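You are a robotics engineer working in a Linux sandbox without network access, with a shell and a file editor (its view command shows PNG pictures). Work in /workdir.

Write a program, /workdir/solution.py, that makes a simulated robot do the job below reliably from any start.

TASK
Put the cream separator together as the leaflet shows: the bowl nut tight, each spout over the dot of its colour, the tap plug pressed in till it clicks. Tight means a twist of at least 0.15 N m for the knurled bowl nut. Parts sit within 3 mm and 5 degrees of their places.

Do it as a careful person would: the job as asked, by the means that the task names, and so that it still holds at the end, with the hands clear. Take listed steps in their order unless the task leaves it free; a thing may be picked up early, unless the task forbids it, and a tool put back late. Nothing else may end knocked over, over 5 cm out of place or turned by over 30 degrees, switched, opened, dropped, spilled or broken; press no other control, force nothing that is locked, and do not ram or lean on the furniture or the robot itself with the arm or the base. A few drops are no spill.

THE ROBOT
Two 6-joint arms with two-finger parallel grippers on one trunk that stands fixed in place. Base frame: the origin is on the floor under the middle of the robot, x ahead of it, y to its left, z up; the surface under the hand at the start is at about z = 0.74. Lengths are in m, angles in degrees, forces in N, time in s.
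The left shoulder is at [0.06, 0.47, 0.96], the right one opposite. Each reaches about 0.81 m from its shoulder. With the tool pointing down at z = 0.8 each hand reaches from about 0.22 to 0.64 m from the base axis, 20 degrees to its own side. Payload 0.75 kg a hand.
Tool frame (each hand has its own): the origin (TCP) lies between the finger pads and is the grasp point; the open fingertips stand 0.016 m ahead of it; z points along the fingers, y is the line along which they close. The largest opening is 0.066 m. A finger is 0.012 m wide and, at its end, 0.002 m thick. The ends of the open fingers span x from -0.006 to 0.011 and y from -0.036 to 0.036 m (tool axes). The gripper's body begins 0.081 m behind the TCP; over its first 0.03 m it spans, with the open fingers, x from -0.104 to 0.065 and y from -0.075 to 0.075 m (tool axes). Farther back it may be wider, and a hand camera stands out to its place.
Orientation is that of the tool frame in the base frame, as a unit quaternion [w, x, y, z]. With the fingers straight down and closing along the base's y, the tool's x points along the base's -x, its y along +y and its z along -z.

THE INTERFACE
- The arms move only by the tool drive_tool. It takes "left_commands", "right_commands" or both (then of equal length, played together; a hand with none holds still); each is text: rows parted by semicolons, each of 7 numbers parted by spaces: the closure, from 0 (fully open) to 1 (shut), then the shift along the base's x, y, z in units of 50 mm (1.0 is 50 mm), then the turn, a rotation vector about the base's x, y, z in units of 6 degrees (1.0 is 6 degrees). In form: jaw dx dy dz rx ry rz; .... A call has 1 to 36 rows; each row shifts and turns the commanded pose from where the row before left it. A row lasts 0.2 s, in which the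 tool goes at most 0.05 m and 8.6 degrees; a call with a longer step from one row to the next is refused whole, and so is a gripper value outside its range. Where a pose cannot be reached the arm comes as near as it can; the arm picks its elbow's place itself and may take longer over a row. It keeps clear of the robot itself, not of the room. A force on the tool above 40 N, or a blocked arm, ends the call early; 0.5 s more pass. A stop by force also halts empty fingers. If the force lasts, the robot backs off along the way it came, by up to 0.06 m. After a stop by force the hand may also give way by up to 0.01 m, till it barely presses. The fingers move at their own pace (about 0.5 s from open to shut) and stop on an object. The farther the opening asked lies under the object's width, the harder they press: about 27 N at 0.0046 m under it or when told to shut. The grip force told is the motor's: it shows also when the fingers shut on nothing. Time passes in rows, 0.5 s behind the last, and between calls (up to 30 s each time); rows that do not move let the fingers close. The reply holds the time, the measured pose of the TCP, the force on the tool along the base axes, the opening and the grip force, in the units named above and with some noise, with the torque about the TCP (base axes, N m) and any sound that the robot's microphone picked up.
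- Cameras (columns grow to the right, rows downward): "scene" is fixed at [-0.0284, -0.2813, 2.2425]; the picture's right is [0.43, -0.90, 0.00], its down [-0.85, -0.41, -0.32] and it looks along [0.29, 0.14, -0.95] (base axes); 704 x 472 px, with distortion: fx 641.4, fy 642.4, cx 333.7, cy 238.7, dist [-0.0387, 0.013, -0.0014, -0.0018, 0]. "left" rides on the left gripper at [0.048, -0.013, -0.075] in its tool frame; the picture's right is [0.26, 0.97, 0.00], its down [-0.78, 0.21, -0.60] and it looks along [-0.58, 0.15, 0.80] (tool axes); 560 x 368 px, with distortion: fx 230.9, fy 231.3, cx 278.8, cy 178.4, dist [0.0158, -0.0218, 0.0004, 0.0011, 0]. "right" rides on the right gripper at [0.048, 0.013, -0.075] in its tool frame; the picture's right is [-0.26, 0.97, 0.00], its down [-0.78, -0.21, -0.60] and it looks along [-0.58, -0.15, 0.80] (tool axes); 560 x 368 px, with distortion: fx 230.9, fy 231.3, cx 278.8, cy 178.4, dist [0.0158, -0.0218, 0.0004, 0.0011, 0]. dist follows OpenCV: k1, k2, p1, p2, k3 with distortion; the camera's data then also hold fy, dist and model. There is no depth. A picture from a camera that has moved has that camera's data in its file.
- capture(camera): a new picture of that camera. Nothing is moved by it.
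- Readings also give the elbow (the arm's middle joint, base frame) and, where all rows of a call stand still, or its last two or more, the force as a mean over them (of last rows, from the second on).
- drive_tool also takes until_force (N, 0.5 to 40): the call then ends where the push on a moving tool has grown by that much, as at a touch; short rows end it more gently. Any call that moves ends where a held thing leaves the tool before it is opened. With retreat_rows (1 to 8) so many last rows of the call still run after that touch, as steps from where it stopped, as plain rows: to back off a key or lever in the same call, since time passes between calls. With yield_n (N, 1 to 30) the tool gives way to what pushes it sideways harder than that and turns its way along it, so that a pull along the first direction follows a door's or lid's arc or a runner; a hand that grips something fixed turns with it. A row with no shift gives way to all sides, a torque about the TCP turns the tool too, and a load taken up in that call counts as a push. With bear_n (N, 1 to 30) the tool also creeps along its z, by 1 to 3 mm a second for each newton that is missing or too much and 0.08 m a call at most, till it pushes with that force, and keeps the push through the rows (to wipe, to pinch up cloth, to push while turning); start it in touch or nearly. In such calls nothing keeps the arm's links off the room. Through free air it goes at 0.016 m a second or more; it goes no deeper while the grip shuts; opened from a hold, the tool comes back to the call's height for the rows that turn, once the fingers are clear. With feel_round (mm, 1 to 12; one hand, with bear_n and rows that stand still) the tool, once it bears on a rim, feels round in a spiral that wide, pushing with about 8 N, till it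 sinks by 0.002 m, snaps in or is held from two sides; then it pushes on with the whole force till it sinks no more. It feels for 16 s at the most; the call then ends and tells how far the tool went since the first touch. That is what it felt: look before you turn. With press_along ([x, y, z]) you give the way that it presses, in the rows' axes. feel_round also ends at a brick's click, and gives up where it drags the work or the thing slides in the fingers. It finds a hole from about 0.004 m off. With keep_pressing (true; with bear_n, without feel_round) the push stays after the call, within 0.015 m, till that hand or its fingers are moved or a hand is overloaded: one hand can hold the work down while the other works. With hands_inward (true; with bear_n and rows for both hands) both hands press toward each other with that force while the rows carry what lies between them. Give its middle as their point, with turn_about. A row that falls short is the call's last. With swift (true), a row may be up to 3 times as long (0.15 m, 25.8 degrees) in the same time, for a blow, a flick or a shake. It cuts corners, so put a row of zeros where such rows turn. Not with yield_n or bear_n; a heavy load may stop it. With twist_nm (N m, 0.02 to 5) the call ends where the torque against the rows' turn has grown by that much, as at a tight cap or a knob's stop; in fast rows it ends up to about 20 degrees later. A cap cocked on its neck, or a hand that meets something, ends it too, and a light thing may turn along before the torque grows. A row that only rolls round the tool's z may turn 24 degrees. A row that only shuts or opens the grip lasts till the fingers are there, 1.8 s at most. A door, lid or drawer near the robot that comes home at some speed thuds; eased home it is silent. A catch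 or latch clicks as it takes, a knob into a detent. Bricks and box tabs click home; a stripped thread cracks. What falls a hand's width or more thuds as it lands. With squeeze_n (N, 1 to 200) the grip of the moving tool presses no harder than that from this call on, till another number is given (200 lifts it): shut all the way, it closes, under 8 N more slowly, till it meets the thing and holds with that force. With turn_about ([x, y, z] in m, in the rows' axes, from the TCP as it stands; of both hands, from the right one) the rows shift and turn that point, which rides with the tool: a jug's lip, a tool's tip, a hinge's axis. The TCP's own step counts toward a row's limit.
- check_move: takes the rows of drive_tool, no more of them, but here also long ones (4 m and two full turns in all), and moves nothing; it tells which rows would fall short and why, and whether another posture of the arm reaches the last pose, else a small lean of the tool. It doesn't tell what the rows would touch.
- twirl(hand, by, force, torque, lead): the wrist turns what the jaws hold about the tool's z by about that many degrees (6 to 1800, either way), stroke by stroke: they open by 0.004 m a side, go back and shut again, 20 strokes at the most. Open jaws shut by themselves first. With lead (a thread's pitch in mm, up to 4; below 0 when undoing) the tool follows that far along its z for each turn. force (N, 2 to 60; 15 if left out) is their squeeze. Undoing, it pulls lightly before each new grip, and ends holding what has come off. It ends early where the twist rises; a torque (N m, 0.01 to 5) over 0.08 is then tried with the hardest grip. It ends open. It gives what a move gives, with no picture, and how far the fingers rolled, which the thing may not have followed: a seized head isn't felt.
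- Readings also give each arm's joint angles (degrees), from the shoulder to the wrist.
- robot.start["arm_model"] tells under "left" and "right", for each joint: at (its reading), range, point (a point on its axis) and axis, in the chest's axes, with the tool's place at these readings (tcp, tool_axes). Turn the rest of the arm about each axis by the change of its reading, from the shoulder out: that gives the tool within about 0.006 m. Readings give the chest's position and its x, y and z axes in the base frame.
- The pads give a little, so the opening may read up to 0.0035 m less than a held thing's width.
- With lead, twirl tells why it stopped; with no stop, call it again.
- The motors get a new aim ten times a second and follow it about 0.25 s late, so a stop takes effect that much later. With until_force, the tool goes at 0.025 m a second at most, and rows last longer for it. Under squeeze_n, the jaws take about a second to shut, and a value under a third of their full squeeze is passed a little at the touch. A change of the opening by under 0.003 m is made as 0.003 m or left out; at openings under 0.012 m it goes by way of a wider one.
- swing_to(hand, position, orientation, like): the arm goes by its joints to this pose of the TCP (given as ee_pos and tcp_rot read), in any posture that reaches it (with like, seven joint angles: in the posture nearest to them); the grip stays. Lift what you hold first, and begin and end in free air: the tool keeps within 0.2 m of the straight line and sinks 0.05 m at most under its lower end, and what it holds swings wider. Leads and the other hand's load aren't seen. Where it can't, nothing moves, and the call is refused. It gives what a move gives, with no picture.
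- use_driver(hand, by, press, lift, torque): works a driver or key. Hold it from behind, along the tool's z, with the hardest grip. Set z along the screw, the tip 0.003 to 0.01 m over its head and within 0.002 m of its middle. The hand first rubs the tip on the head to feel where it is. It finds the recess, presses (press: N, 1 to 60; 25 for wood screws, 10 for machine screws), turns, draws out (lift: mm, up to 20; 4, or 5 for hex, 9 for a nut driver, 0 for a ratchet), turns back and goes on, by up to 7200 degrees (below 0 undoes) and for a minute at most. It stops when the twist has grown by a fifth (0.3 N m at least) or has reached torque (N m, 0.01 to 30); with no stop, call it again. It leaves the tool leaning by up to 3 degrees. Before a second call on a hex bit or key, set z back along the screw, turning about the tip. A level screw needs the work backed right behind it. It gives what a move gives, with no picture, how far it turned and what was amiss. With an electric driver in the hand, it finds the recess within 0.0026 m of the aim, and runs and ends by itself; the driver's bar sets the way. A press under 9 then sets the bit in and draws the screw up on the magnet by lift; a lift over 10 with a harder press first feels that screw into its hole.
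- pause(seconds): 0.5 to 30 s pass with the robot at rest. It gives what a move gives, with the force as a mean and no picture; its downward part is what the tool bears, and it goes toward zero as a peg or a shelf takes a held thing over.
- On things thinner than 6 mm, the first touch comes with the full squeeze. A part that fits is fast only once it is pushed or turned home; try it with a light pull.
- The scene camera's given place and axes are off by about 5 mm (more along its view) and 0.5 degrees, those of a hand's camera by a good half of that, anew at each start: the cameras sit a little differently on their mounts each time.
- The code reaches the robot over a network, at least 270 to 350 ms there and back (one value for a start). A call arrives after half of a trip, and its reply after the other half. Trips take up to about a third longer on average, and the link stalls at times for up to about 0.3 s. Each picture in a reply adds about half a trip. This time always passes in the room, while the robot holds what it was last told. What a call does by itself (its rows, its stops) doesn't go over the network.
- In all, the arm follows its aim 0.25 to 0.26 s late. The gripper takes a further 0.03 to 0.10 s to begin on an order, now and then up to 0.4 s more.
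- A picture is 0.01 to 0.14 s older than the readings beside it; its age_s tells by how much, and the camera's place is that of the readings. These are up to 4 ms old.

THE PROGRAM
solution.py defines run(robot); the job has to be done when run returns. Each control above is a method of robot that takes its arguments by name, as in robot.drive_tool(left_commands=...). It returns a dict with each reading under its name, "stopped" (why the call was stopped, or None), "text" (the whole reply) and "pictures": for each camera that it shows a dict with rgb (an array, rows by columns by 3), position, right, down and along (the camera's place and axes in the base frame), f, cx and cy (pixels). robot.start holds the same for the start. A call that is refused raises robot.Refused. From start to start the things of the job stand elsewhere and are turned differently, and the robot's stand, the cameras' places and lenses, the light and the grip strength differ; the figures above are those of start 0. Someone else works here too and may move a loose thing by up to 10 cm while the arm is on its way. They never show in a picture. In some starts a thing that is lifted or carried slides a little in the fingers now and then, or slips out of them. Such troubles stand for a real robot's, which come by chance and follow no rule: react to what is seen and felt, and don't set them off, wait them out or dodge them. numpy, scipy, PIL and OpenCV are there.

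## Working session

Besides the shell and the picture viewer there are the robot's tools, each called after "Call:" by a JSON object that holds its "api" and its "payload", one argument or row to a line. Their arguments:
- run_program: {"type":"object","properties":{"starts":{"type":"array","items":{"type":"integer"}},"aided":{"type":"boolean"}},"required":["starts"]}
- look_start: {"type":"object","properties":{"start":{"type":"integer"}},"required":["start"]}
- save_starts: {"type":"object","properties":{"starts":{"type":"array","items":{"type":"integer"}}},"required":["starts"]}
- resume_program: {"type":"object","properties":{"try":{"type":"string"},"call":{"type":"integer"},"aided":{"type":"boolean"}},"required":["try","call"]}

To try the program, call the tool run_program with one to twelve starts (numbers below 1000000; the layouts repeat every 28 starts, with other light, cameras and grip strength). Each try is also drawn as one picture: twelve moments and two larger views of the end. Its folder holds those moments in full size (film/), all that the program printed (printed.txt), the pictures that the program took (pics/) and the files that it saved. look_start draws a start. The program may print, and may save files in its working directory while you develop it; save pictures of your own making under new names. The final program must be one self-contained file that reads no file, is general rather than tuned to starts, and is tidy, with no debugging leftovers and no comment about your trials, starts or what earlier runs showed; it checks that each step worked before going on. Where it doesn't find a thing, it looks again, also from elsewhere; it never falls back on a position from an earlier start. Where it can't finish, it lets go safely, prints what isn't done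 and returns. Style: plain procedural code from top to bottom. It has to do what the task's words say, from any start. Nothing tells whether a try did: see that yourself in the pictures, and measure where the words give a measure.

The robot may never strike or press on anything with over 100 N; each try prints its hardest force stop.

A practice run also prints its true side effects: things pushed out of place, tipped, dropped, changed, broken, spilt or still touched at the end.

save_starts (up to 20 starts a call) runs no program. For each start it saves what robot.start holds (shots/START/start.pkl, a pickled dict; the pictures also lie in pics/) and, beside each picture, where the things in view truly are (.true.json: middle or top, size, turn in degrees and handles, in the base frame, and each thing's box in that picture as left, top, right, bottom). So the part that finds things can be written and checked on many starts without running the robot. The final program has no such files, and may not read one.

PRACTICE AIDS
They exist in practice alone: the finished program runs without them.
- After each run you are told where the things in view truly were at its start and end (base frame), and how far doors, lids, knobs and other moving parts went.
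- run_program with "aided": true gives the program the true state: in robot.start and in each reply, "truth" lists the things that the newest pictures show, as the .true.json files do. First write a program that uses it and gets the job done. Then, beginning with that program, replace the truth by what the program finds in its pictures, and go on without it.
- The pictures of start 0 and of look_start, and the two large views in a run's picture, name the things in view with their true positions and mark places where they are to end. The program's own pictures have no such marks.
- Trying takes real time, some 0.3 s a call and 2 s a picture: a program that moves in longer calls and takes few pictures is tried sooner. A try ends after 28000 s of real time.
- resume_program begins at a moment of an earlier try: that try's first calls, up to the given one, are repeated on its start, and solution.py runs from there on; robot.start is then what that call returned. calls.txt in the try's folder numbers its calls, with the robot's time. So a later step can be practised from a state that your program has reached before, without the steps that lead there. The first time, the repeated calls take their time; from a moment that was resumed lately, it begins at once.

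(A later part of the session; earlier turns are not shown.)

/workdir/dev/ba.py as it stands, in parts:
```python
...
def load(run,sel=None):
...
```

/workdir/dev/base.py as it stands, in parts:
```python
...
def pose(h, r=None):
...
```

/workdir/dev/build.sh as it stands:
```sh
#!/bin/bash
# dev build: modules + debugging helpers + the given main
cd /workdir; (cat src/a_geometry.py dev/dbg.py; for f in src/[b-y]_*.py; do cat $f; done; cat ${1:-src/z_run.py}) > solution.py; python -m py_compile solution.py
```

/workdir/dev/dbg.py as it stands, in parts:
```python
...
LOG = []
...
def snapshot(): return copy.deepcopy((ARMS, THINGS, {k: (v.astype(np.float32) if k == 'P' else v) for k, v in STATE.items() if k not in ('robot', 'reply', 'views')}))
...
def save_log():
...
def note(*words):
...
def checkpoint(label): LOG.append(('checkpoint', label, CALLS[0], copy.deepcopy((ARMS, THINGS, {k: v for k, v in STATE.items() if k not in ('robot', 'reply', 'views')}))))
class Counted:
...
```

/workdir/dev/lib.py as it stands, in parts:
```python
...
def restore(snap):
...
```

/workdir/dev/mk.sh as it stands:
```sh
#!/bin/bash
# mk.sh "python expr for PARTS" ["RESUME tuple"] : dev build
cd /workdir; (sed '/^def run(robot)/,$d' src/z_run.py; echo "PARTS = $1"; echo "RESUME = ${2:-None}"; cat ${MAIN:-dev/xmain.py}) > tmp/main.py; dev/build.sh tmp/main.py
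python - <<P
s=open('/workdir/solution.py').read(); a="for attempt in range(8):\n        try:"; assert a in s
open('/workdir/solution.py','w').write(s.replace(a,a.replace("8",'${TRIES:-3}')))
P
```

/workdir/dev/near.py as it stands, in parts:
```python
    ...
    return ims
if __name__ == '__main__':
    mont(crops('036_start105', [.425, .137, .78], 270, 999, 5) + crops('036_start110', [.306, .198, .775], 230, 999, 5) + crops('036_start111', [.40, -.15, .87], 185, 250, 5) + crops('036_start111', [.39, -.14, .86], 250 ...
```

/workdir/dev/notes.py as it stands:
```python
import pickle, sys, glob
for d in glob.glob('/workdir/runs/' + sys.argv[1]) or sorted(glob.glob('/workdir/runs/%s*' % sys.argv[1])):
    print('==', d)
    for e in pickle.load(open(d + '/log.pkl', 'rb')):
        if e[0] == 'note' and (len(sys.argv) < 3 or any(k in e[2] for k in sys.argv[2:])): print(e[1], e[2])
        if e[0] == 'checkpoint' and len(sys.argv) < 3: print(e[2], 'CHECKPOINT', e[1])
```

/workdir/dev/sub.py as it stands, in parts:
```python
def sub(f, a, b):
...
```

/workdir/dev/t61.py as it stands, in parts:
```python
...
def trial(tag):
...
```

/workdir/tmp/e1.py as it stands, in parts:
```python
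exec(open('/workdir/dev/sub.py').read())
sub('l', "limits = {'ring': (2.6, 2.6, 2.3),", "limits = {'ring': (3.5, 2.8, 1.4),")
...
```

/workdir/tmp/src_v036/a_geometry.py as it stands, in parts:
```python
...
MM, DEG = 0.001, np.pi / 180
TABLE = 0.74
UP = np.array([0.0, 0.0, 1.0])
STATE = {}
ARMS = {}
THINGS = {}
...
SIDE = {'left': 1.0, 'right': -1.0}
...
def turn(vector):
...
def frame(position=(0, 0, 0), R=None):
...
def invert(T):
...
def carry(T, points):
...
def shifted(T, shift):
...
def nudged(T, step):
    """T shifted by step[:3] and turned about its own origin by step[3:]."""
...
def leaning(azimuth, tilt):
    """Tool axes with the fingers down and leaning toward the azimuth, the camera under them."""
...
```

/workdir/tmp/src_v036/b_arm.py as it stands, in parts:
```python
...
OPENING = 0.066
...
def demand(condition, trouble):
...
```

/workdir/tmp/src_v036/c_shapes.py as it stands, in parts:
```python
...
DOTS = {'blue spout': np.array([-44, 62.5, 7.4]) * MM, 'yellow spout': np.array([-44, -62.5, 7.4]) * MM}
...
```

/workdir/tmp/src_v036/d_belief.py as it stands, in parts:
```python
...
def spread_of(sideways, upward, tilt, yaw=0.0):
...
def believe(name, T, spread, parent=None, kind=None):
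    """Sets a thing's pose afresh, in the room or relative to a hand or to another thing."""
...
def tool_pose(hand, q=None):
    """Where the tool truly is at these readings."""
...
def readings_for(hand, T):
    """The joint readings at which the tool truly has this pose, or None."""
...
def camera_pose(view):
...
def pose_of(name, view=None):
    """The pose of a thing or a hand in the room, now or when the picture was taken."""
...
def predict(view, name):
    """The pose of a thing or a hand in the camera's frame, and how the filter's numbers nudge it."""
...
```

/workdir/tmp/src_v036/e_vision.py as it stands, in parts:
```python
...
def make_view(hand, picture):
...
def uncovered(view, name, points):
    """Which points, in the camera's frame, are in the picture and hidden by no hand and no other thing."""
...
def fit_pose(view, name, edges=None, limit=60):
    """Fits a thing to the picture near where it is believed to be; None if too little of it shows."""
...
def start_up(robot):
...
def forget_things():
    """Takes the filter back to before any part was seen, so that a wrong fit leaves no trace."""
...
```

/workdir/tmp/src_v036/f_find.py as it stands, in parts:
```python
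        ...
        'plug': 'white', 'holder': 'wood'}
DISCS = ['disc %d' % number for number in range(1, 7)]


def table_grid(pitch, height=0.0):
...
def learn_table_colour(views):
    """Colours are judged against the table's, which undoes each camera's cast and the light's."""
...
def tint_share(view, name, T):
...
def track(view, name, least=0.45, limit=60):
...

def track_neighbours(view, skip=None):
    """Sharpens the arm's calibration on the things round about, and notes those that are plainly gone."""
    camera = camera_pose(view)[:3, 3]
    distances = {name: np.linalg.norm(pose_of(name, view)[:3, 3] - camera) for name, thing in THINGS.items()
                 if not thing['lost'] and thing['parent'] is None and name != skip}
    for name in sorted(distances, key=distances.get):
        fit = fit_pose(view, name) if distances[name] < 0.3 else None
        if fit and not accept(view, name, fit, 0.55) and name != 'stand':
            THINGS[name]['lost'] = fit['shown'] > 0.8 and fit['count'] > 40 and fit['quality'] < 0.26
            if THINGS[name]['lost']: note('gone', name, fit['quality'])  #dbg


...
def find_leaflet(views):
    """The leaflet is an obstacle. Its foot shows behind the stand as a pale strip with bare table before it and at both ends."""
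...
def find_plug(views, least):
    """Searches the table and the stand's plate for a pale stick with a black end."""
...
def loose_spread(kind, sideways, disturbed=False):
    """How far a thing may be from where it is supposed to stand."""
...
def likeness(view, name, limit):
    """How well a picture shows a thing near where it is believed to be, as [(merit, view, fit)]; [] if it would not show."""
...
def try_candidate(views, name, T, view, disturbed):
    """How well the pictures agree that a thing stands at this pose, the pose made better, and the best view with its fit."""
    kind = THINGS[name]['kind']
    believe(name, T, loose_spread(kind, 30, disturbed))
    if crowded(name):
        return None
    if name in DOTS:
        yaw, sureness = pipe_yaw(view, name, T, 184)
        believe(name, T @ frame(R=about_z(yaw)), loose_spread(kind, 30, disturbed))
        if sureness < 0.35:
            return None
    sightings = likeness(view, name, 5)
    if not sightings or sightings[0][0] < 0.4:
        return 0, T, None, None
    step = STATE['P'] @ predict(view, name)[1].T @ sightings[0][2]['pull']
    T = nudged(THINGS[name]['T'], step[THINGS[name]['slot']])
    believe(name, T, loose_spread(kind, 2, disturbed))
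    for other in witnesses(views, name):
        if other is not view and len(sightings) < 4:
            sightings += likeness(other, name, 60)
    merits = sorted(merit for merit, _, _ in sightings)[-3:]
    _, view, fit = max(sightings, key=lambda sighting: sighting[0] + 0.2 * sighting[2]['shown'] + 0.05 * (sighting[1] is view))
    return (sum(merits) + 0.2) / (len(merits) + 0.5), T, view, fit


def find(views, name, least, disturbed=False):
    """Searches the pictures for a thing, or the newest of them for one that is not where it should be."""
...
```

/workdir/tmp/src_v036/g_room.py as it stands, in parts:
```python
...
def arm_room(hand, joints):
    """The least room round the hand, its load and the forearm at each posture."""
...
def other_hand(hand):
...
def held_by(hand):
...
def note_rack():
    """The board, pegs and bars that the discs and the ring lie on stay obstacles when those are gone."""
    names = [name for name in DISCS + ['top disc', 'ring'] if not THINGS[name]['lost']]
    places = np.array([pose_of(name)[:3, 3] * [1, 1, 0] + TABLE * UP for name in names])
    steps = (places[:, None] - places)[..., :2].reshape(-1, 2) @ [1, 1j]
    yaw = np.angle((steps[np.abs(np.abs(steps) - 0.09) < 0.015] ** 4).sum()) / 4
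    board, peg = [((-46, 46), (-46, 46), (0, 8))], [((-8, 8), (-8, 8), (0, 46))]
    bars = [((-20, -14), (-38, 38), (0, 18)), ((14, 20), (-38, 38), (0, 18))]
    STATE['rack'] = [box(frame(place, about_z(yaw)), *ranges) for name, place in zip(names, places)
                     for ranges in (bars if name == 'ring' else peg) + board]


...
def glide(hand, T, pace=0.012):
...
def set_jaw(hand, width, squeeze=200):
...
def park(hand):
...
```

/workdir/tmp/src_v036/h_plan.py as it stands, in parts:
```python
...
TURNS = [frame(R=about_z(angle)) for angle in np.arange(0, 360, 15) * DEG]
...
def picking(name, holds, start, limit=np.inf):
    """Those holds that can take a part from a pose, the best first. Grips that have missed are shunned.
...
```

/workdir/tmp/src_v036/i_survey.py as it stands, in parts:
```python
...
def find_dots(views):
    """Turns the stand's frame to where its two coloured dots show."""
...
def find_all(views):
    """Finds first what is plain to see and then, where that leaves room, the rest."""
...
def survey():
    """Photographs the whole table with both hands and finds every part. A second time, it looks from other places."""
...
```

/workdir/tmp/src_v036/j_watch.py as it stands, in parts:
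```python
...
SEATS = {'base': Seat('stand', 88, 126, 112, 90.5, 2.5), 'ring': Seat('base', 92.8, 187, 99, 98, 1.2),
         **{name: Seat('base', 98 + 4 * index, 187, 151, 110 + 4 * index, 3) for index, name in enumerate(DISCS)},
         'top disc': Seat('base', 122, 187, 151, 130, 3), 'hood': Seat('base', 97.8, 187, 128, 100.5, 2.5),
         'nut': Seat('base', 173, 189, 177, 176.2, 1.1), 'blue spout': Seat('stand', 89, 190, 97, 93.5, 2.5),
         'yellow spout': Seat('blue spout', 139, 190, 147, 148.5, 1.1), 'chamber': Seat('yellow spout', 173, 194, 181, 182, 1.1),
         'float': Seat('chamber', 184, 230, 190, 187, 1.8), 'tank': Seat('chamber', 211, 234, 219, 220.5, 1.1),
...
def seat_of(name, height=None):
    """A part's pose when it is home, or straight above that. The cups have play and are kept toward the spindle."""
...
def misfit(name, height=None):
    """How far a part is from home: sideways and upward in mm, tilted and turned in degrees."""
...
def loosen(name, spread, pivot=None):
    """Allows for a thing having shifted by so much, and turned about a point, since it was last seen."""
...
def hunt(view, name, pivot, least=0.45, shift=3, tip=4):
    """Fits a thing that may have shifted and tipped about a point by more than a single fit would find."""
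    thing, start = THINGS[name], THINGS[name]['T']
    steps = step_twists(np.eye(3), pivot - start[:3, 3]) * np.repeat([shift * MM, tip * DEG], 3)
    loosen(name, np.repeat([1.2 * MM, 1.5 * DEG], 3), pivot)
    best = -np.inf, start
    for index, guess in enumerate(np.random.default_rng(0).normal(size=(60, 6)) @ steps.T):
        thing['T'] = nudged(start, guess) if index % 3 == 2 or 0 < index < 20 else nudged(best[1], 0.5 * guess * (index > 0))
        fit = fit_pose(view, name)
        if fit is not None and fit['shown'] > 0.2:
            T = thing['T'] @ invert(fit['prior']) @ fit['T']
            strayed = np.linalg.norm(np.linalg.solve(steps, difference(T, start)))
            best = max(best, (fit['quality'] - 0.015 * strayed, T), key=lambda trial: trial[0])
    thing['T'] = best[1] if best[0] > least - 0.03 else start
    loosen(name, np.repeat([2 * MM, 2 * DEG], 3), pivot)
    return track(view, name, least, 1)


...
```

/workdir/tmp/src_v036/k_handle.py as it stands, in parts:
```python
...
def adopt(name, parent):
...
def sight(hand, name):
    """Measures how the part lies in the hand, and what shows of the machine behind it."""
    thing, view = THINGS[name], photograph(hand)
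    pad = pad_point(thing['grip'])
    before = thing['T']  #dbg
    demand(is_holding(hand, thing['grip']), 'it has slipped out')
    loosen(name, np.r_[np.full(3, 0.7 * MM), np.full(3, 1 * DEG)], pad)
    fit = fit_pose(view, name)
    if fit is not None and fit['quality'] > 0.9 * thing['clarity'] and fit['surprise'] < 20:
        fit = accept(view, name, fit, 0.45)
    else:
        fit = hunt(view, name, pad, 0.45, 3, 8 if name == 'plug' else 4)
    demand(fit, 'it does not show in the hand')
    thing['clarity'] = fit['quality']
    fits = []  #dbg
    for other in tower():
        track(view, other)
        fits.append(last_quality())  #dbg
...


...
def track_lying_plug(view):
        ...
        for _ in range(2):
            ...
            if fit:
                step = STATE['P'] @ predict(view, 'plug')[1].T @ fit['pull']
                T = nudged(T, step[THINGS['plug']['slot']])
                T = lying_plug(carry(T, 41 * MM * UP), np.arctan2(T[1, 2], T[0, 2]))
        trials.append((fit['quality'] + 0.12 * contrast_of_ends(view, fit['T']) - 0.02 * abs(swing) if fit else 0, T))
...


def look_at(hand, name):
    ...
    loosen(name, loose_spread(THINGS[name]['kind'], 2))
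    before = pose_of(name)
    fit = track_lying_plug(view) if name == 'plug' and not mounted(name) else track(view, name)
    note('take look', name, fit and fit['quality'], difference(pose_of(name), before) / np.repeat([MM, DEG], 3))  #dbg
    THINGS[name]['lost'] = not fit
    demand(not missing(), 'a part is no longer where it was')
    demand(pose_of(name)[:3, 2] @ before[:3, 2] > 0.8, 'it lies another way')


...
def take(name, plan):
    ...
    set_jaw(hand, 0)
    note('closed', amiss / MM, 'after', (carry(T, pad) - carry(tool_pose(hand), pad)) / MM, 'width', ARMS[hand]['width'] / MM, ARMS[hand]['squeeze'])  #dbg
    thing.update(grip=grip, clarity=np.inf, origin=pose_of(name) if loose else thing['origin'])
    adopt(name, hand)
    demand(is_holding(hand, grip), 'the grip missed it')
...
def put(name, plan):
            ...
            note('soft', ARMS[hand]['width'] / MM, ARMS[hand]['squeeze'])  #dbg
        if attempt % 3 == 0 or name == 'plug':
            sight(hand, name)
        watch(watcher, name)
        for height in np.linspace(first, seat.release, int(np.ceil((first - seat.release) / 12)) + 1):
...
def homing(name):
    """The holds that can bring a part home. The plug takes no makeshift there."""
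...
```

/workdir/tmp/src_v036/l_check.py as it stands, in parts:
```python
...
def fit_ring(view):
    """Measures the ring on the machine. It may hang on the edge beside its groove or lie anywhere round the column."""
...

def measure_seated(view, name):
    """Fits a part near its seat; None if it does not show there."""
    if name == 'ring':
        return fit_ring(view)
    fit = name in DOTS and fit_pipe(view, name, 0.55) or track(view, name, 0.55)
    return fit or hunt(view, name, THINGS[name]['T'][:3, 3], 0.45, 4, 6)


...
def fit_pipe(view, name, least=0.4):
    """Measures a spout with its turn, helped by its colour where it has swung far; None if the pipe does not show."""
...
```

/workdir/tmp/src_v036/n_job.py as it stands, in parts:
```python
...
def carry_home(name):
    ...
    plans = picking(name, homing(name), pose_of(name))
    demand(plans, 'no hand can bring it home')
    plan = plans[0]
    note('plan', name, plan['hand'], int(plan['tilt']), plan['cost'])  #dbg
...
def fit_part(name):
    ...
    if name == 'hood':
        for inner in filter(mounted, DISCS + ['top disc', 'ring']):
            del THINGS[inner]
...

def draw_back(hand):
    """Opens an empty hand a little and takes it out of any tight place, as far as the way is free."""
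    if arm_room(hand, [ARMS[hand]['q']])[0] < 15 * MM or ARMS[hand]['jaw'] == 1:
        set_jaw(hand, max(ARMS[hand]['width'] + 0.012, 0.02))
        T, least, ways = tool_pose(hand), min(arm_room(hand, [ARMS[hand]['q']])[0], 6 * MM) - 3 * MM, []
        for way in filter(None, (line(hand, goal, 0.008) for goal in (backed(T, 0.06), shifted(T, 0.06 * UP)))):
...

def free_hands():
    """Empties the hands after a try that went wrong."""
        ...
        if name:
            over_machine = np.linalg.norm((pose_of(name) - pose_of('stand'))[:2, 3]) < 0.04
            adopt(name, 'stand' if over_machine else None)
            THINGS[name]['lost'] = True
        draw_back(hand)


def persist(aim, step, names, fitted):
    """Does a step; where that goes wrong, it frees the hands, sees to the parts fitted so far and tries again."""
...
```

View /workdir/tmp/m.png

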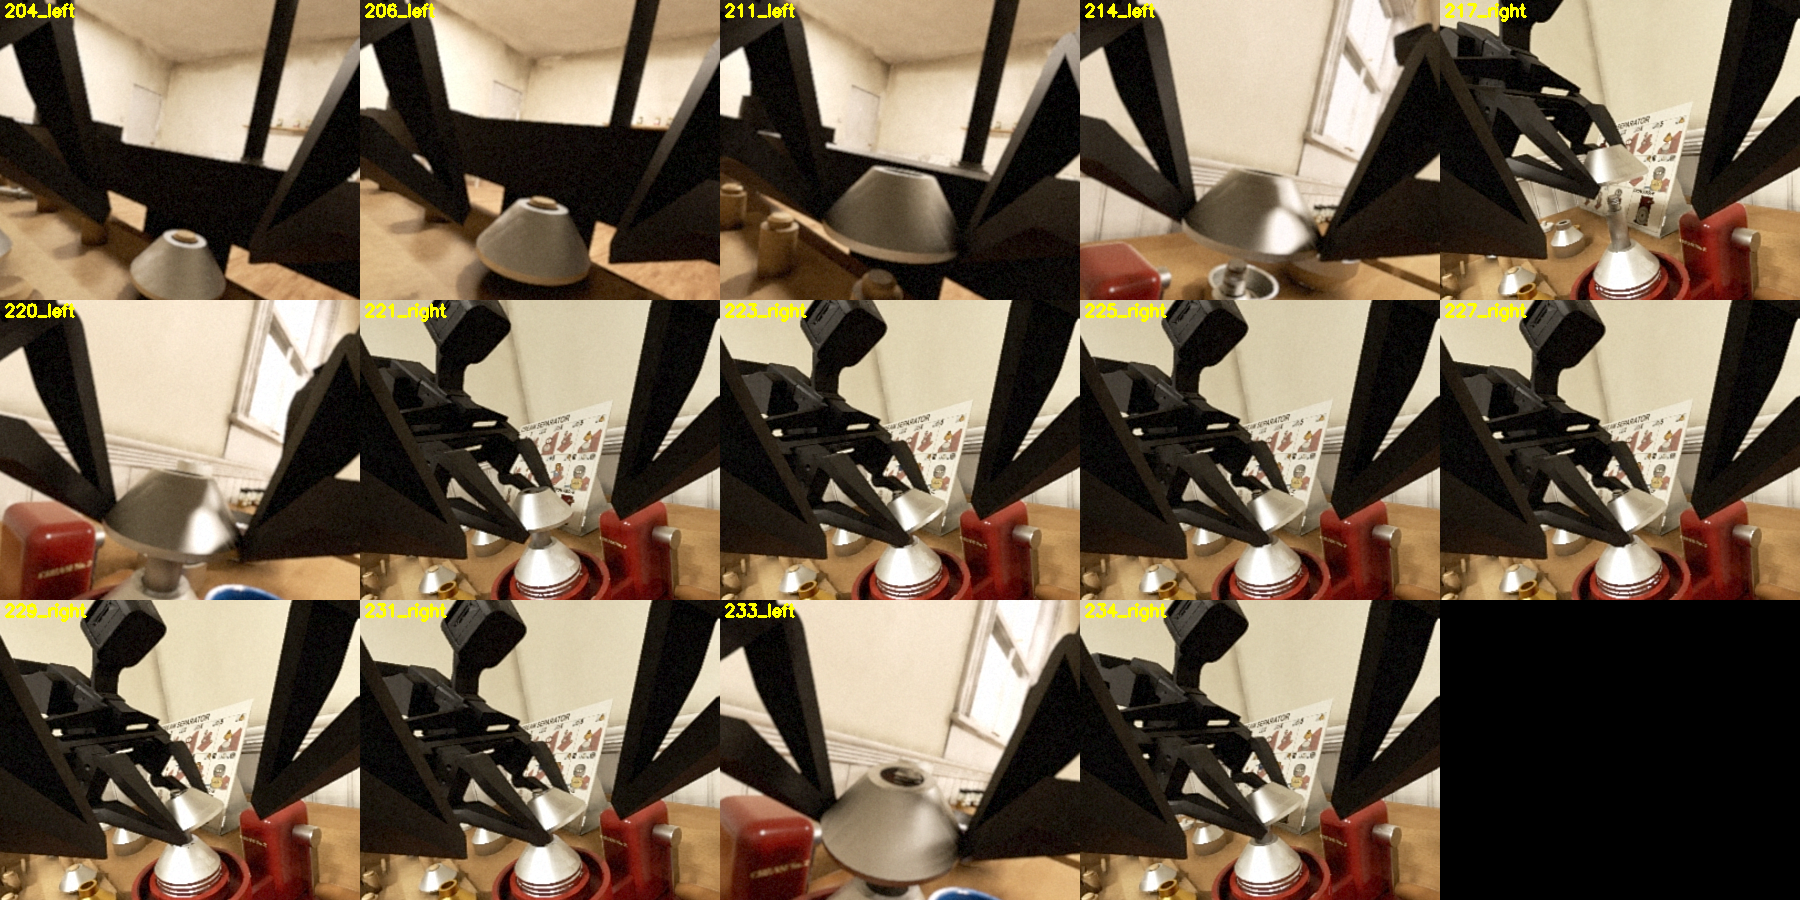

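```bash
cd /workdir; cat dev/sub.py; python - <<'P'
exec(open('/workdir/dev/sub.py').read())
sub('f', '''DISCS = ['disc %d' % number for number in range(1, 7)]
''', '''DISCS = ['disc %d' % number for number in range(1, 7)]
CONES = DISCS + ['top disc']
''')
sub('f', '''def track_neighbours(view, skip=None):''', '''def fitted_pose(view, name, fit):
    """The pose that a thing would get from a fit."""
    step = STATE['P'] @ predict(view, name)[1].T @ fit['pull']
    return nudged(THINGS[name]['T'], step[THINGS[name]['slot']])


def best_slant(view, name):
    """A disc that has fallen may hang or lean at any slant: the best fit's quality and pose. Nothing is changed."""
    thing, P = THINGS[name], STATE['P'].copy()
    start, trials = thing['T'], [(0, thing['T'])]
    for tilt, way in [(0, TURNS[0]), *itertools.product((15, 30), TURNS[::2])]:
        T = frame(carry(start, 12 * MM * UP), turn(tilt * DEG * way[:3, 0])) @ frame(-12 * MM * UP)
        for _ in range(2):
            believe(name, T, spread_of(5, 4, 6), thing['parent'])
            fit = fit_pose(view, name)
            T = fitted_pose(view, name, fit) if fit else T
        trials.append((fit['quality'] * min(fit['shown'] + 0.55, 1) if fit else 0, T))
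    thing['T'], STATE['P'] = start, P
    return max(trials, key=lambda trial: trial[0])


def allow_slant(view, name):
    """Takes a disc to lie at another slant where the picture shows that plainly."""
    fit = fit_pose(view, name)
    least = max(fit['quality'] + 0.06, 0.5) if fit and fit['surprise'] < 30 else 0.5
    quality, T = best_slant(view, name) if least < 0.8 else (0, None)
    note('slant', name, least, quality, T is not None and np.arccos(min(T[2, 2], 1)) / DEG)  #dbg
    if quality > least and T[:3, 2] @ THINGS[name]['T'][:3, 2] < np.cos(6 * DEG):
        believe(name, T, spread_of(3, 3, 4), THINGS[name]['parent'])


def track_neighbours(view, skip=None):''')
sub('f', '''    sightings = likeness(view, name, 5)
    if not sightings or sightings[0][0] < 0.4:
        return 0, T, None, None
    step = STATE['P'] @ predict(view, name)[1].T @ sightings[0][2]['pull']
    T = nudged(THINGS[name]['T'], step[THINGS[name]['slot']])
''', '''    if disturbed and name in CONES and tint_share(view, name, invert(camera_pose(view)) @ T) > 0.35:
        allow_slant(view, name)
    sightings = likeness(view, name, 5)
    if not sightings or sightings[0][0] < 0.4:
        return 0, T, None, None
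    T = fitted_pose(view, name, sightings[0][2])
''')
sub('k', '''                step = STATE['P'] @ predict(view, 'plug')[1].T @ fit['pull']
                T = nudged(T, step[THINGS['plug']['slot']])
''', '''                T = fitted_pose(view, 'plug', fit)
''')
sub('k', '''        fit = hunt(view, name, pad, 0.45, 3, 8 if name == 'plug' else 4)
''', '''        fit = hunt(view, name, pad, 0.45, 3, 8 if name == 'plug' else np.array([4, 15, 4]) if name in CONES else 4)
''')
sub('j', '''np.repeat([shift * MM, tip * DEG], 3)
    loosen(name, np.repeat([1.2''', '''np.r_[np.full(3, shift * MM), np.full(3, tip * DEG)]
    loosen(name, np.repeat([1.2''')
sub('k', '''    before = pose_of(name)
    fit = track_lying_plug''', '''    before = pose_of(name)
    if name in CONES:
        allow_slant(view, name)
    fit = track_lying_plug''')
sub('k', '''@ before[:3, 2] > 0.8, 'it lies another way')''', '''@ before[:3, 2] > (0.98 if name in CONES else 0.8), 'it lies another way')''')
sub('k', '''    thing.update(grip=grip, clarity=np.inf, origin=pose_of(name) if loose else thing['origin'])
''', '''    aslant = name in CONES and pose_of(name)[2, 2] < 0.99 and 'origin' in thing
    thing.update(grip=grip, clarity=np.inf, origin=pose_of(name) if loose and not aslant else thing['origin'])
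''')
sub('k', '''        if attempt % 3 == 0 or name == 'plug':
            sight(hand, name)
        watch''', '''        if attempt % 3 == 0 or name == 'plug' or name in CONES:
            sight(hand, name)
        demand(name not in CONES or THINGS[name]['T'][:3, 2] @ plan['place'][2, :3] > 0.975, 'it has swung in the fingers')
        watch''')
sub('l', '''def measure_seated(view, name):
    """Fits a part near its seat; None if it does not show there."""
    if name == 'ring':
        return fit_ring(view)
    fit = name in DOTS and fit_pipe(view, name, 0.55) or track(view, name, 0.55)
    return fit or hunt(view, name, THINGS[name]['T'][:3, 3], 0.45, 4, 6)
''', '''def fit_caught_disc(view, name):
    """Measures a disc that has stuck on its way down the tube."""
    start = THINGS[name]['T']
    believe(name, invert(pose_of('stand')) @ seat_of(name, 142), spread_of(3, 3, 4), 'stand')
    quality, T = best_slant(view, name)
    caught = quality > 0.6 and T[2, 3] > (SEATS[name].home + 8) * MM
    believe(name, T if caught else start, spread_of(2, 2, 3), 'stand')
    note('caught', name, quality, T[:3, 3] / MM, caught)  #dbg
    return track(view, name, 0.5) if caught else None


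def measure_seated(view, name):
    """Fits a part near its seat; None if it does not show there. The disc below must not pass for a disc."""
    if name == 'ring':
        return fit_ring(view)
    fit = name in DOTS and fit_pipe(view, name, 0.55) or track(view, name, 0.55)
    fit = fit or hunt(view, name, THINGS[name]['T'][:3, 3], 0.45, 4, 6)
    return fit_caught_disc(view, name) if name in CONES and (not fit or misfit(name)[1] < -2.8) else fit
''')
sub('n', '''    demand(plans, 'no hand can bring it home')
''', '''    THINGS[name]['lost'] = not plans
    demand(plans, 'no hand can bring it home')
''')
sub('n', "filter(mounted, DISCS + ['top disc', 'ring'])", "filter(mounted, CONES + ['ring'])")
sub('g', "for name in DISCS + ['top disc', 'ring'] if", "for name in CONES + ['ring'] if")
sub('n', '''def draw_back(hand):
    """Opens an empty hand a little and takes it out of any tight place, as far as the way is free."""
    if arm_room(hand, [ARMS[hand]['q']])[0] < 15 * MM or ARMS[hand]['jaw'] == 1:
        set_jaw(hand, max(ARMS[hand]['width'] + 0.012, 0.02))
''', '''def draw_back(hand, opening):
    """Opens an empty hand at least so far and takes it out of any tight place, as far as the way is free."""
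    if arm_room(hand, [ARMS[hand]['q']])[0] < 15 * MM or ARMS[hand]['jaw'] == 1:
        set_jaw(hand, max(ARMS[hand]['width'] + 0.012, opening))
''')
sub('n', '''def free_hands():''', '''def note_fall(name):
    """A part has left the hand. A disc that was over its peg is looked for there first."""
    thing, place = THINGS[name], pose_of(name)[:2, 3]
    adopt(name, 'stand' if np.linalg.norm(place - pose_of('stand')[:2, 3]) < 0.04 else None)
    thing['lost'] = True
    if name in CONES and np.linalg.norm(place - thing['origin'][:2, 3]) < 0.025:
        believe(name, thing['origin'], loose_spread(thing['kind'], 3))


def free_hands():''')
sub('n', '''            over_machine = np.linalg.norm((pose_of(name) - pose_of('stand'))[:2, 3]) < 0.04
            adopt(name, 'stand' if over_machine else None)
            THINGS[name]['lost'] = True
        draw_back(hand)
''', '''            note_fall(name)
        draw_back(hand, OPENING if name in CONES else 0.02)
''')
P
grep -n "draw_back" src/*.py
cat > dev/xdrop.py <<'P'
real_take, real_tool_for, real_sink = take, tool_for, sink
DONE, AIM = set(), {}
def truth(name):
    e = [e for e in LOG if e[0] == 'picture'][-1][4] or []
    p = pose_of(name)[:3, 3]
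    ts = [t for t in (e['things'] if isinstance(e, dict) else e) if 'foot_top_z' in t and 'disc' in t['name']]
    t = min(ts, key=lambda t: np.linalg.norm(np.r_[t['centre'][:2], t['foot_top_z'][0]] - p), default=None)
    return t and (t['name'], t['centre'], t['foot_top_z'], t['tilt']), 'believed', p / MM, float(np.arccos(min(pose_of(name)[2, 2], 1)) / DEG)
real_look = look_at
def look_at(hand, name):
    try: real_look(hand, name)
    finally: note('   truth', *truth(name))
def take(name, plan):
    real_take(name, plan)
    mode = MODES.get(name)
    if mode and name not in DONE:
        DONE.add(name); hand = plan['hand']; a = RNG.uniform(0, 6.28); way = np.array([np.cos(a), np.sin(a), 0])
        if mode[0] == 'drop':
            glide(hand, shifted(tool_pose(hand), way * mode[1] * MM - mode[2] * MM * UP), 0.01)
            set_jaw(hand, 0.066); set_jaw(hand, 0)
            raise RuntimeError('test drop %s' % (mode,))
        AIM[name] = way * mode[1] * MM
def sink(hand, T):
    name = held_by(hand)
    if name in AIM:
        off = AIM.pop(name); note('test offset', off / MM)
        if MODES[name][0] == 'top':
            glide(hand, shifted(tool_pose(hand), off)); set_jaw(hand, 0.066); set_jaw(hand, 0)
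            raise RuntimeError('test drop on top')
        T = shifted(T, off - 4 * MM * UP)
    real_sink(hand, T)
def run(robot):
    global RNG, MODES
    robot = Counted(robot)
    try:
        start_up(robot); survey(); checkpoint('survey')
        RNG = np.random.default_rng(int(abs(pose_of('stand')[1, 3]) * 1e6))
        MODES = {'disc 1': ('drop', 6, 10), 'disc 2': ('drop', 9, 5), 'disc 3': ('aim', 5.5), 'disc 4': ('drop', 12, 10), 'disc 5': ('aim', 7), 'disc 6': ('top', 3), 'top disc': ('drop', 8, 8)}
        for name in list(SEATS):
            if name not in ['base'] + CONES: del SEATS[name]
        for index, name in enumerate(list(SEATS)):
            try: persist(name, fit_part, (name,), [])
            except Exception as e: note('GAVE UP', name); free_hands(); del SEATS[name]; THINGS[name]['lost'] = True; continue
            note('DONE', name, *truth(name)); checkpoint('%d %s' % (index, name)); save_log()
    except Exception as e:
        import traceback; note('CRASH', traceback.format_exc()); print('CRASH', repr(e))
    try:
        free_hands(); park('right'); park('left')
    except Exception as e:
        import traceback; note('CRASH', traceback.format_exc()); print('CRASH', repr(e))
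    save_log()
P
MAIN=dev/xdrop.py TRIES=4 dev/mk.sh "[]"; cat dev/n.sh
```

```text
def sub(f, a, b):
    f = '/workdir/src/' + [x for x in sorted(__import__('os').listdir('/workdir/src')) if x.startswith(f + '_')][0]
    s = open(f).read(); assert s.count(a) == 1, (f, s.count(a), a); open(f, 'w').write(s.replace(a, b))
def redef(f, name, text):
    """replaces a whole top-level function"""
    import re
    f = '/workdir/src/' + [x for x in sorted(__import__('os').listdir('/workdir/src')) if x.startswith(f + '_')][0]
    s = open(f).read(); m = re.search(r'^def %s\(.*?(?=^\S|\Z)' % name, s, re.S | re.M); assert m, name
    open(f, 'w').write(s[:m.start()] + (text.strip('\n') + '\n\n\n' if text.strip() else '') + s[m.end():])
src/n_job.py:77:def draw_back(hand, opening):
src/n_job.py:120:        draw_back(hand, OPENING if name in CONES else 0.02)
#!/bin/bash
# n.sh RUN [from_call to_call] : notes without the survey
python /workdir/dev/notes.py $1 | grep -v '^[0-9]* find ' | awk -v a=${2:-0} -v b=${3:-99999} '$1=="=="||($1>=a&&$1<=b)' | sed 's/np.float64//g; s/  */ /g; s/\[ /[/g' | cut -c1-${W:-190}
```

Call:
{"api": "save_starts", "payload": {
  "starts": [105,110,111]
}}

```text
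shots/105: start.pkl, pics/000_scene.true.json, pics/000_right.true.json, pics/000_left.true.json
shots/110: start.pkl, pics/000_scene.true.json, pics/000_right.true.json, pics/000_left.true.json
shots/111: start.pkl, pics/000_scene.true.json, pics/000_right.true.json, pics/000_left.true.json
```

```bash
cd /workdir; cat > dev/offl.py <<'P'
import sys; sys.path.insert(0, '/workdir/dev')
from lib import *
def pic(f):
    c = json.load(open(f[:-3] + 'json')); c['rgb'] = cv2.imread(f)[..., ::-1].copy(); return c
def pics(start): return [(int(f.split('/')[-1].split('_')[0]), f.split('_')[-1][:-4], f) for f in sorted(glob.glob('/workdir/runs/036_start%d/pics/*.png' % start)) if 'scene' not in f]
def setup(start):
    import os
    cache = '/workdir/tmp/off_%d.pkl' % start
    if os.path.exists(cache): restore(pickle.load(open(cache, 'rb'))); STATE.setdefault('heard', ''); return
    start_up(types.SimpleNamespace(start=pickle.load(open('/workdir/shots/%d/start.pkl' % start, 'rb'))))
    views = []
    for k, hand, f in [p for p in pics(start) if p[0] > 0][:12]:
        ARMS[other_hand(hand)]['q'] = readings_for(other_hand(hand), frame([0.36, -0.45 * SIDE[hand], 1.03], leaning(0, 10 * DEG)))
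        views.append(make_view(hand, pic(f)))
    forget_things(); learn_table_colour(views); find_all(views); find_dots(views); find_leaflet(views); note_rack(); find_plug(views, 0.7)
    pickle.dump(snapshot(), open(cache, 'wb'))
def view_of(hand, f):
    ARMS[other_hand(hand)]['q'] = readings_for(other_hand(hand), frame([0.36, -0.45 * SIDE[hand], 1.03], leaning(0, 10 * DEG)))
    return make_view(hand, pic(f))
if __name__ == '__main__':
    start = int(sys.argv[1]); setup(start)
    where, first = {105: ([.425, .137], 322), 110: ([.306, .198], 258)}[start]
    name = min(CONES, key=lambda n: np.linalg.norm(pose_of(n)[:2, 3] - where)); print(name, pose_of(name)[:3, 3])
    for n in list(SEATS)[:list(SEATS).index(name)]: believe(n, invert(pose_of('stand')) @ seat_of(n), spread_of(1, 1, 1), 'stand')
    origin = pose_of(name); ims = []; snap = snapshot(); n = 0
    for k, hand, f in pics(start):
        if k < first or n >= 12: continue
        restore(snap); v = view_of(hand, f); THINGS[name]['lost'] = True
        if not uncovered(v, name, carry(invert(camera_pose(v)), origin[None, :3, 3] + [0, 0, .02]))[0]: continue
        n += 1; track_neighbours(v); t = time.time(); del LOG[:]; ok = find([v], name, 0.52, True); T = pose_of(name)
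        print(k, hand, ok, np.round((T[:3, 3] - origin[:3, 3]) / MM, 1), np.round(T[:3, 2], 2), '%.1f s' % (time.time() - t), [e[2][:3] for e in LOG if e[0] == 'find'], flush=True)
        if ok and n < 4:
            plans = picking(name, homing(name), pose_of(name)); print('   plans', [(p['hand'], p['tilt'], round(p['cost'], 1)) for p in plans[:4]])
P
export OMP_NUM_THREADS=1; (timeout 200 python dev/offl.py 105 > tmp/o105.txt 2>&1 & timeout 200 python dev/offl.py 110 > tmp/o110.txt 2>&1; wait); cat tmp/o105.txt tmp/o110.txt
```

```text
top disc [0.441  0.1309 0.7584]
329 left True [ 8.6 -3.8  2.5] [-0.57  0.25  0.78] 0.5 s [[(np.float64(0.7), array([0.45 , 0.127]))]]
   plans [('left', 30, np.float64(3.2)), ('left', 35, np.float64(3.3)), ('left', 25, np.float64(3.3)), ('left', 40, np.float64(3.5))]
331 left True [11.6 -4.4  1.4] [-0.57  0.26  0.78] 2.4 s [[(np.float64(0.66), array([0.456, 0.127])), (np.float64(0.66), array([0.455, 0.127])), (np.float64(0.66), array([0.453, 0.127]))]]
   plans [('left', 30, np.float64(3.4)), ('left', 35, np.float64(3.5)), ('left', 25, np.float64(3.5)), ('left', 40, np.float64(3.8))]
333 left True [ 7.8 -2.9 -0.1] [-0.56  0.26  0.79] 1.8 s [[(np.float64(0.6), array([0.451, 0.13 ])), (np.float64(0.6), array([0.449, 0.128])), (np.float64(0.59), array([0.45, 0.13]))]]
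   plans [('left', 30, np.float64(3.8)), ('left', 25, np.float64(3.9)), ('left', 35, np.float64(3.9)), ('left', 40, np.float64(4.2))]
336 left True [ 9.  -5.2  1.5] [-0.57  0.24  0.78] 0.6 s [[(np.float64(0.72), array([0.45 , 0.125]))]]
338 left True [ 8.7 -2.5  3.5] [-0.57  0.25  0.78] 2.1 s [[(np.float64(0.56), array([0.45 , 0.128])), (np.float64(0.62), array([0.451, 0.128])), (np.float64(0.6), array([0.452, 0.128]))]]
342 left True [ 6.3 -5.1 -1. ] [-0.59  0.23  0.78] 2.0 s [[(np.float64(0.64), array([0.447, 0.125])), (np.float64(0.62), array([0.447, 0.123])), (np.float64(0.64), array([0.447, 0.125]))]]
346 left True [11.  -4.1  3.3] [-0.49  0.24  0.84] 3.0 s [[(np.float64(0.67), array([0.452, 0.127])), (np.float64(0.67), array([0.454, 0.126])), (np.float64(0.66), array([0.453, 0.127]))]]
348 left True [ 9.3 -7.2  2.1] [-0.56  0.23  0.8 ] 0.6 s [[(np.float64(0.5), array([0.447, 0.116])), (np.float64(0.63), array([0.45 , 0.124])), (0, array([0.41 , 0.172]))]]
353 left True [ 9.4 -3.1  1.2] [-0.57  0.25  0.78] 2.7 s [[(np.float64(0.52), array([0.451, 0.128])), (np.float64(0.7), array([0.45 , 0.128])), (np.float64(0.68), array([0.45 , 0.128]))]]
355 left True [ 9.1 -5.3  2.2] [-0.58  0.24  0.78] 1.7 s [[(np.float64(0.63), array([0.451, 0.124])), (np.float64(0.57), array([0.456, 0.121])), (np.float64(0.71), array([0.45 , 0.126]))]]
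357 left True [ 9.3 -4.4  4.3] [-0.57  0.25  0.78] 2.2 s [[(np.float64(0.64), array([0.457, 0.128])), (np.float64(0.64), array([0.455, 0.127])), (np.float64(0.63), array([0.449, 0.126]))]]
disc 5 [0.3089 0.1895 0.7586]
264 left True [ 3.  -1.2  1.9] [-0.12  0.58  0.8 ] 9.7 s [[(np.float64(0.59), array([0.312, 0.188])), (np.float64(0.61), array([0.312, 0.188])), (0, array([0.188, 0.108]))]]
   plans [('left', 35, np.float64(2.8)), ('left', 30, np.float64(2.8)), ('left', 40, np.float64(2.9)), ('left', 45, np.float64(3.2))]
266 left True [ 70.4 195.2 -21.5] [-0.01  0.69  0.72] 10.4 s [[(0, array([0.185, 0.261])), (0, array([0.197, 0.305])), (np.float64(0.52), array([0.306, 0.196]))]]
   plans []
270 left True [ 1.2 -0.1  4.3] [-0.13  0.58  0.8 ] 9.5 s [[(np.float64(0.55), array([0.311, 0.184])), (np.float64(0.4), array([0.307, 0.201])), (np.float64(0.53), array([0.313, 0.175]))]]
   plans [('left', 35, np.float64(2.4)), ('left', 30, np.float64(2.5)), ('left', 40, np.float64(2.5)), ('left', 45, np.float64(2.7))]
274 left True [ 2.3  5.7 -1.9] [-0.11  0.54  0.83] 9.0 s [[(np.float64(0.59), array([0.311, 0.195])), (np.float64(0.58), array([0.312, 0.197])), (0, array([0.279, 0.36 ]))]]
277 left True [ 0.6 -0.7  0.3] [-0.13  0.57  0.81] 8.0 s [[(0, array([0.67 , 0.221])), (np.float64(0.68), array([0.309, 0.189])), (np.float64(0.66), array([0.309, 0.189]))]]
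279 right False [0. 0. 0.] [ 0. -0.  1.] 4.3 s [[(np.float64(0.5), array([0.315, 0.197])), (0, array([ 0.539, -0.106])), (0, array([ 0.545, -0.102]))]]
291 left True [ 3.1 -0.7  0.6] [-0.12  0.58  0.8 ] 7.8 s [[(np.float64(0.59), array([0.312, 0.189])), (0, array([0.188, 0.089])), (0, array([0.199, 0.06 ]))]]
293 left True [ 4.  -1.6 -1.6] [-0.12  0.62  0.78] 9.5 s [[(np.float64(0.54), array([0.312, 0.188])), (np.float64(0.56), array([0.313, 0.188])), (0, array([0.309, 0.605]))]]
295 left True [ 3.   7.  -3.8] [-0.11  0.54  0.84] 8.1 s [[(np.float64(0.54), array([0.313, 0.198])), (np.float64(0.54), array([0.312, 0.198])), (0, array([ 0.535, -0.064]))]]
300 left True [ 2.7 -2.8  0.5] [-0.14  0.58  0.8 ] 8.3 s [[(np.float64(0.6), array([0.311, 0.187])), (0, array([0.311, 0.189])), (0, array([0.306, 0.162]))]]
302 left True [ 75.5 190.3 -18. ] [0.35 0.6  0.72] 9.0 s [[(0, array([0.197, 0.247])), (0, array([0.186, 0.259])), (np.float64(0.55), array([0.385, 0.381]))]]
305 right False [0. 0. 0.] [ 0. -0.  1.] 3.8 s [[(0, array([ 0.547, -0.075])), (np.float64(0.52), array([0.317, 0.206])), (np.float64(0.5), array([0.313, 0.196]))]]
```

```bash
cd /workdir; python - <<'P'
exec(open('/workdir/dev/sub.py').read())
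sub('f', "itertools.product((15, 30), TURNS[::2])", "itertools.product((18, 36), TURNS[::2])")
sub('f', '''        trials.append((fit['quality'] * min(fit['shown'] + 0.55, 1) if fit else 0, T))
''', '''        levels = (pose_of(thing['parent']) @ T)[2]
        if fit and levels[3] - 0.03 * np.hypot(*levels[:2]) > TABLE - 9 * MM:
            trials.append((fit['quality'] * min(fit['shown'] + 0.55, 1), T))
''')
P
MAIN=dev/xdrop.py TRIES=4 dev/mk.sh "[]"
```

```text
(no output)
```

Call:
{"api": "run_program", "payload": {
  "starts": [110,111],
  "aided": true
}}

```text
start 110: the program ran to its end; ended at 957 s after 461 calls; force stops 0; side effects: none; picture: runs/038_start110/film.png
truly, at the start (base frame, m): bowl base middle [0.59, 0.101, 0.783], turned 91.0 degrees; sealing ring middle [0.309, 0.37, 0.76], turned -91.0 degrees; cone disc middle [0.308, 0.28, 0.772], turned -91.0 degrees; cone disc middle [0.306, 0.19, 0.772], turned -91.0 degrees; cone disc middle [0.305, 0.1, 0.772], turned -91.0 degrees; cone disc middle [0.399, 0.369, 0.772], turned -91.0 degrees; cone disc middle [0.398, 0.279, 0.772], turned -91.0 degrees; cone disc middle [0.396, 0.189, 0.772], turned -91.0 degrees; brass top disc middle [0.395, 0.099, 0.777], turned -91.0 degrees; bowl hood middle [0.606, 0.244, 0.773], turned -91.0 degrees; skim milk spout middle [0.376, -0.188, 0.769], turned 107.0 degrees; cream spout middle [0.385, -0.444, 0.761], turned -71.0 degrees; float chamber middle [0.549, -0.263, 0.763], turned -28.0 degrees; milk float middle [0.541, 0.362, 0.753], turned 128.0 degrees; milk tank middle [0.575, -0.463, 0.78], turned 5.0 degrees; knurled bowl nut middle [0.531, 0.227, 0.746], turned -141.0 degrees
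truly, at the end (base frame, m): bowl base middle [0.455, -0.051, 0.871], turned 109.0 degrees; sealing ring middle [0.32, 0.37, 0.76], turned -92.0 degrees; cone disc middle [0.455, -0.051, 0.85], turned -44.0 degrees; cone disc middle [0.455, -0.051, 0.862], turned -43.0 degrees; cone disc middle [0.456, -0.051, 0.87], turned -89.0 degrees; cone disc middle [0.456, -0.051, 0.858], turned -61.0 degrees; cone disc middle [0.456, -0.05, 0.866], turned 45.0 degrees; cone disc middle [0.455, -0.051, 0.854], turned 16.0 degrees; brass top disc middle [0.394, 0.151, 0.766], turned 91.0 degrees; bowl hood middle [0.606, 0.244, 0.773], turned -91.0 degrees; skim milk spout middle [0.376, -0.188, 0.769], turned 107.0 degrees; cream spout middle [0.385, -0.444, 0.761], turned -71.0 degrees; float chamber middle [0.549, -0.263, 0.763], turned -28.0 degrees; milk float middle [0.541, 0.362, 0.753], turned 128.0 degrees; milk tank middle [0.575, -0.463, 0.78], turned 5.0 degrees; knurled bowl nut middle [0.531, 0.227, 0.746], turned -141.0 degrees
Trouble in trying to disc 1: test drop ('drop', 6, 10).
Trouble in trying to disc 2: test drop ('drop', 9, 5).
Trouble in trying to disc 2: it lies another way.
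Trouble in trying to disc 4: test drop ('drop', 12, 10).
Trouble in trying to disc 5: the arm cannot reach there.
Trouble in trying to disc 5: it does not show in the hand.
Trouble in trying to disc 5: it lies another way.
Trouble in trying to disc 6: test drop on top.
Trouble in trying to top disc: stopped in row 10 (right hand): the held thing left the tool; the commanded pose is now the measured one.
Trouble in trying to top disc: it lies another way.
Trouble in trying to top disc: test drop ('drop', 8, 8).
Trouble in trying to top disc: a part is no longer where it was.

start 111: the program ran to its end; ended at 784 s after 336 calls; force stops 0; side effects: none; picture: runs/038_start111/film.png
truly, at the start (base frame, m): bowl base middle [0.472, 0.028, 0.783], turned -88.0 degrees; sealing ring middle [0.227, 0.258, 0.76], turned -87.0 degrees; cone disc middle [0.233, 0.168, 0.772], turned -87.0 degrees; cone disc middle [0.238, 0.079, 0.772], turned -87.0 degrees; cone disc middle [0.244, -0.011, 0.772], turned -87.0 degrees; cone disc middle [0.317, 0.264, 0.772], turned -87.0 degrees; cone disc middle [0.323, 0.174, 0.772], turned -87.0 degrees; cone disc middle [0.328, 0.084, 0.772], turned -87.0 degrees; brass top disc middle [0.333, -0.006, 0.777], turned -87.0 degrees; bowl hood middle [0.446, 0.165, 0.773], turned 74.0 degrees; skim milk spout middle [0.362, -0.288, 0.769], turned -167.0 degrees; cream spout middle [0.262, -0.496, 0.761], turned 74.0 degrees; float chamber middle [0.548, -0.336, 0.763], turned -133.0 degrees; milk float middle [0.445, 0.358, 0.753], turned 75.0 degrees; milk tank middle [0.527, -0.538, 0.78], turned -108.0 degrees; knurled bowl nut middle [0.497, 0.259, 0.746], turned -17.0 degrees
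truly, at the end (base frame, m): bowl base middle [0.405, -0.15, 0.871], turned -59.0 degrees; sealing ring middle [0.229, 0.259, 0.76], turned -87.0 degrees; cone disc middle [0.405, -0.15, 0.866], turned 3.0 degrees; cone disc middle [0.405, -0.15, 0.854], turned -64.0 degrees; cone disc middle [0.405, -0.15, 0.858], turned -162.0 degrees; cone disc middle [0.405, -0.15, 0.862], turned -43.0 degrees; cone disc middle [0.405, -0.15, 0.85], turned -136.0 degrees; cone disc middle [0.405, -0.15, 0.87], turned -117.0 degrees; brass top disc middle [0.405, -0.15, 0.879], turned -33.0 degrees; bowl hood middle [0.446, 0.165, 0.773], turned 74.0 degrees; skim milk spout middle [0.362, -0.288, 0.769], turned -167.0 degrees; cream spout middle [0.262, -0.496, 0.761], turned 74.0 degrees; float chamber middle [0.548, -0.336, 0.763], turned -133.0 degrees; milk tank middle [0.527, -0.538, 0.78], turned -108.0 degrees; knurled bowl nut middle [0.497, 0.259, 0.746], turned -17.0 degrees; tap plug middle [0.273, -0.097, 0.75], turned -146.0 degrees
truly, parts that move: separator crank turns from 0 (shut) to 360 (open) degrees: 0 at the start, 0 to 0 on the way, 0 at the end
Trouble in trying to disc 1: test drop ('drop', 6, 10).
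Trouble in trying to disc 1: it lies another way.
Trouble in trying to disc 2: test drop ('drop', 9, 5).
Trouble in trying to disc 2: it lies another way.
Trouble in trying to disc 4: test drop ('drop', 12, 10).
Trouble in trying to disc 6: test drop on top.
Trouble in trying to top disc: test drop ('drop', 8, 8).
Trouble in trying to top disc: it lies another way.
```

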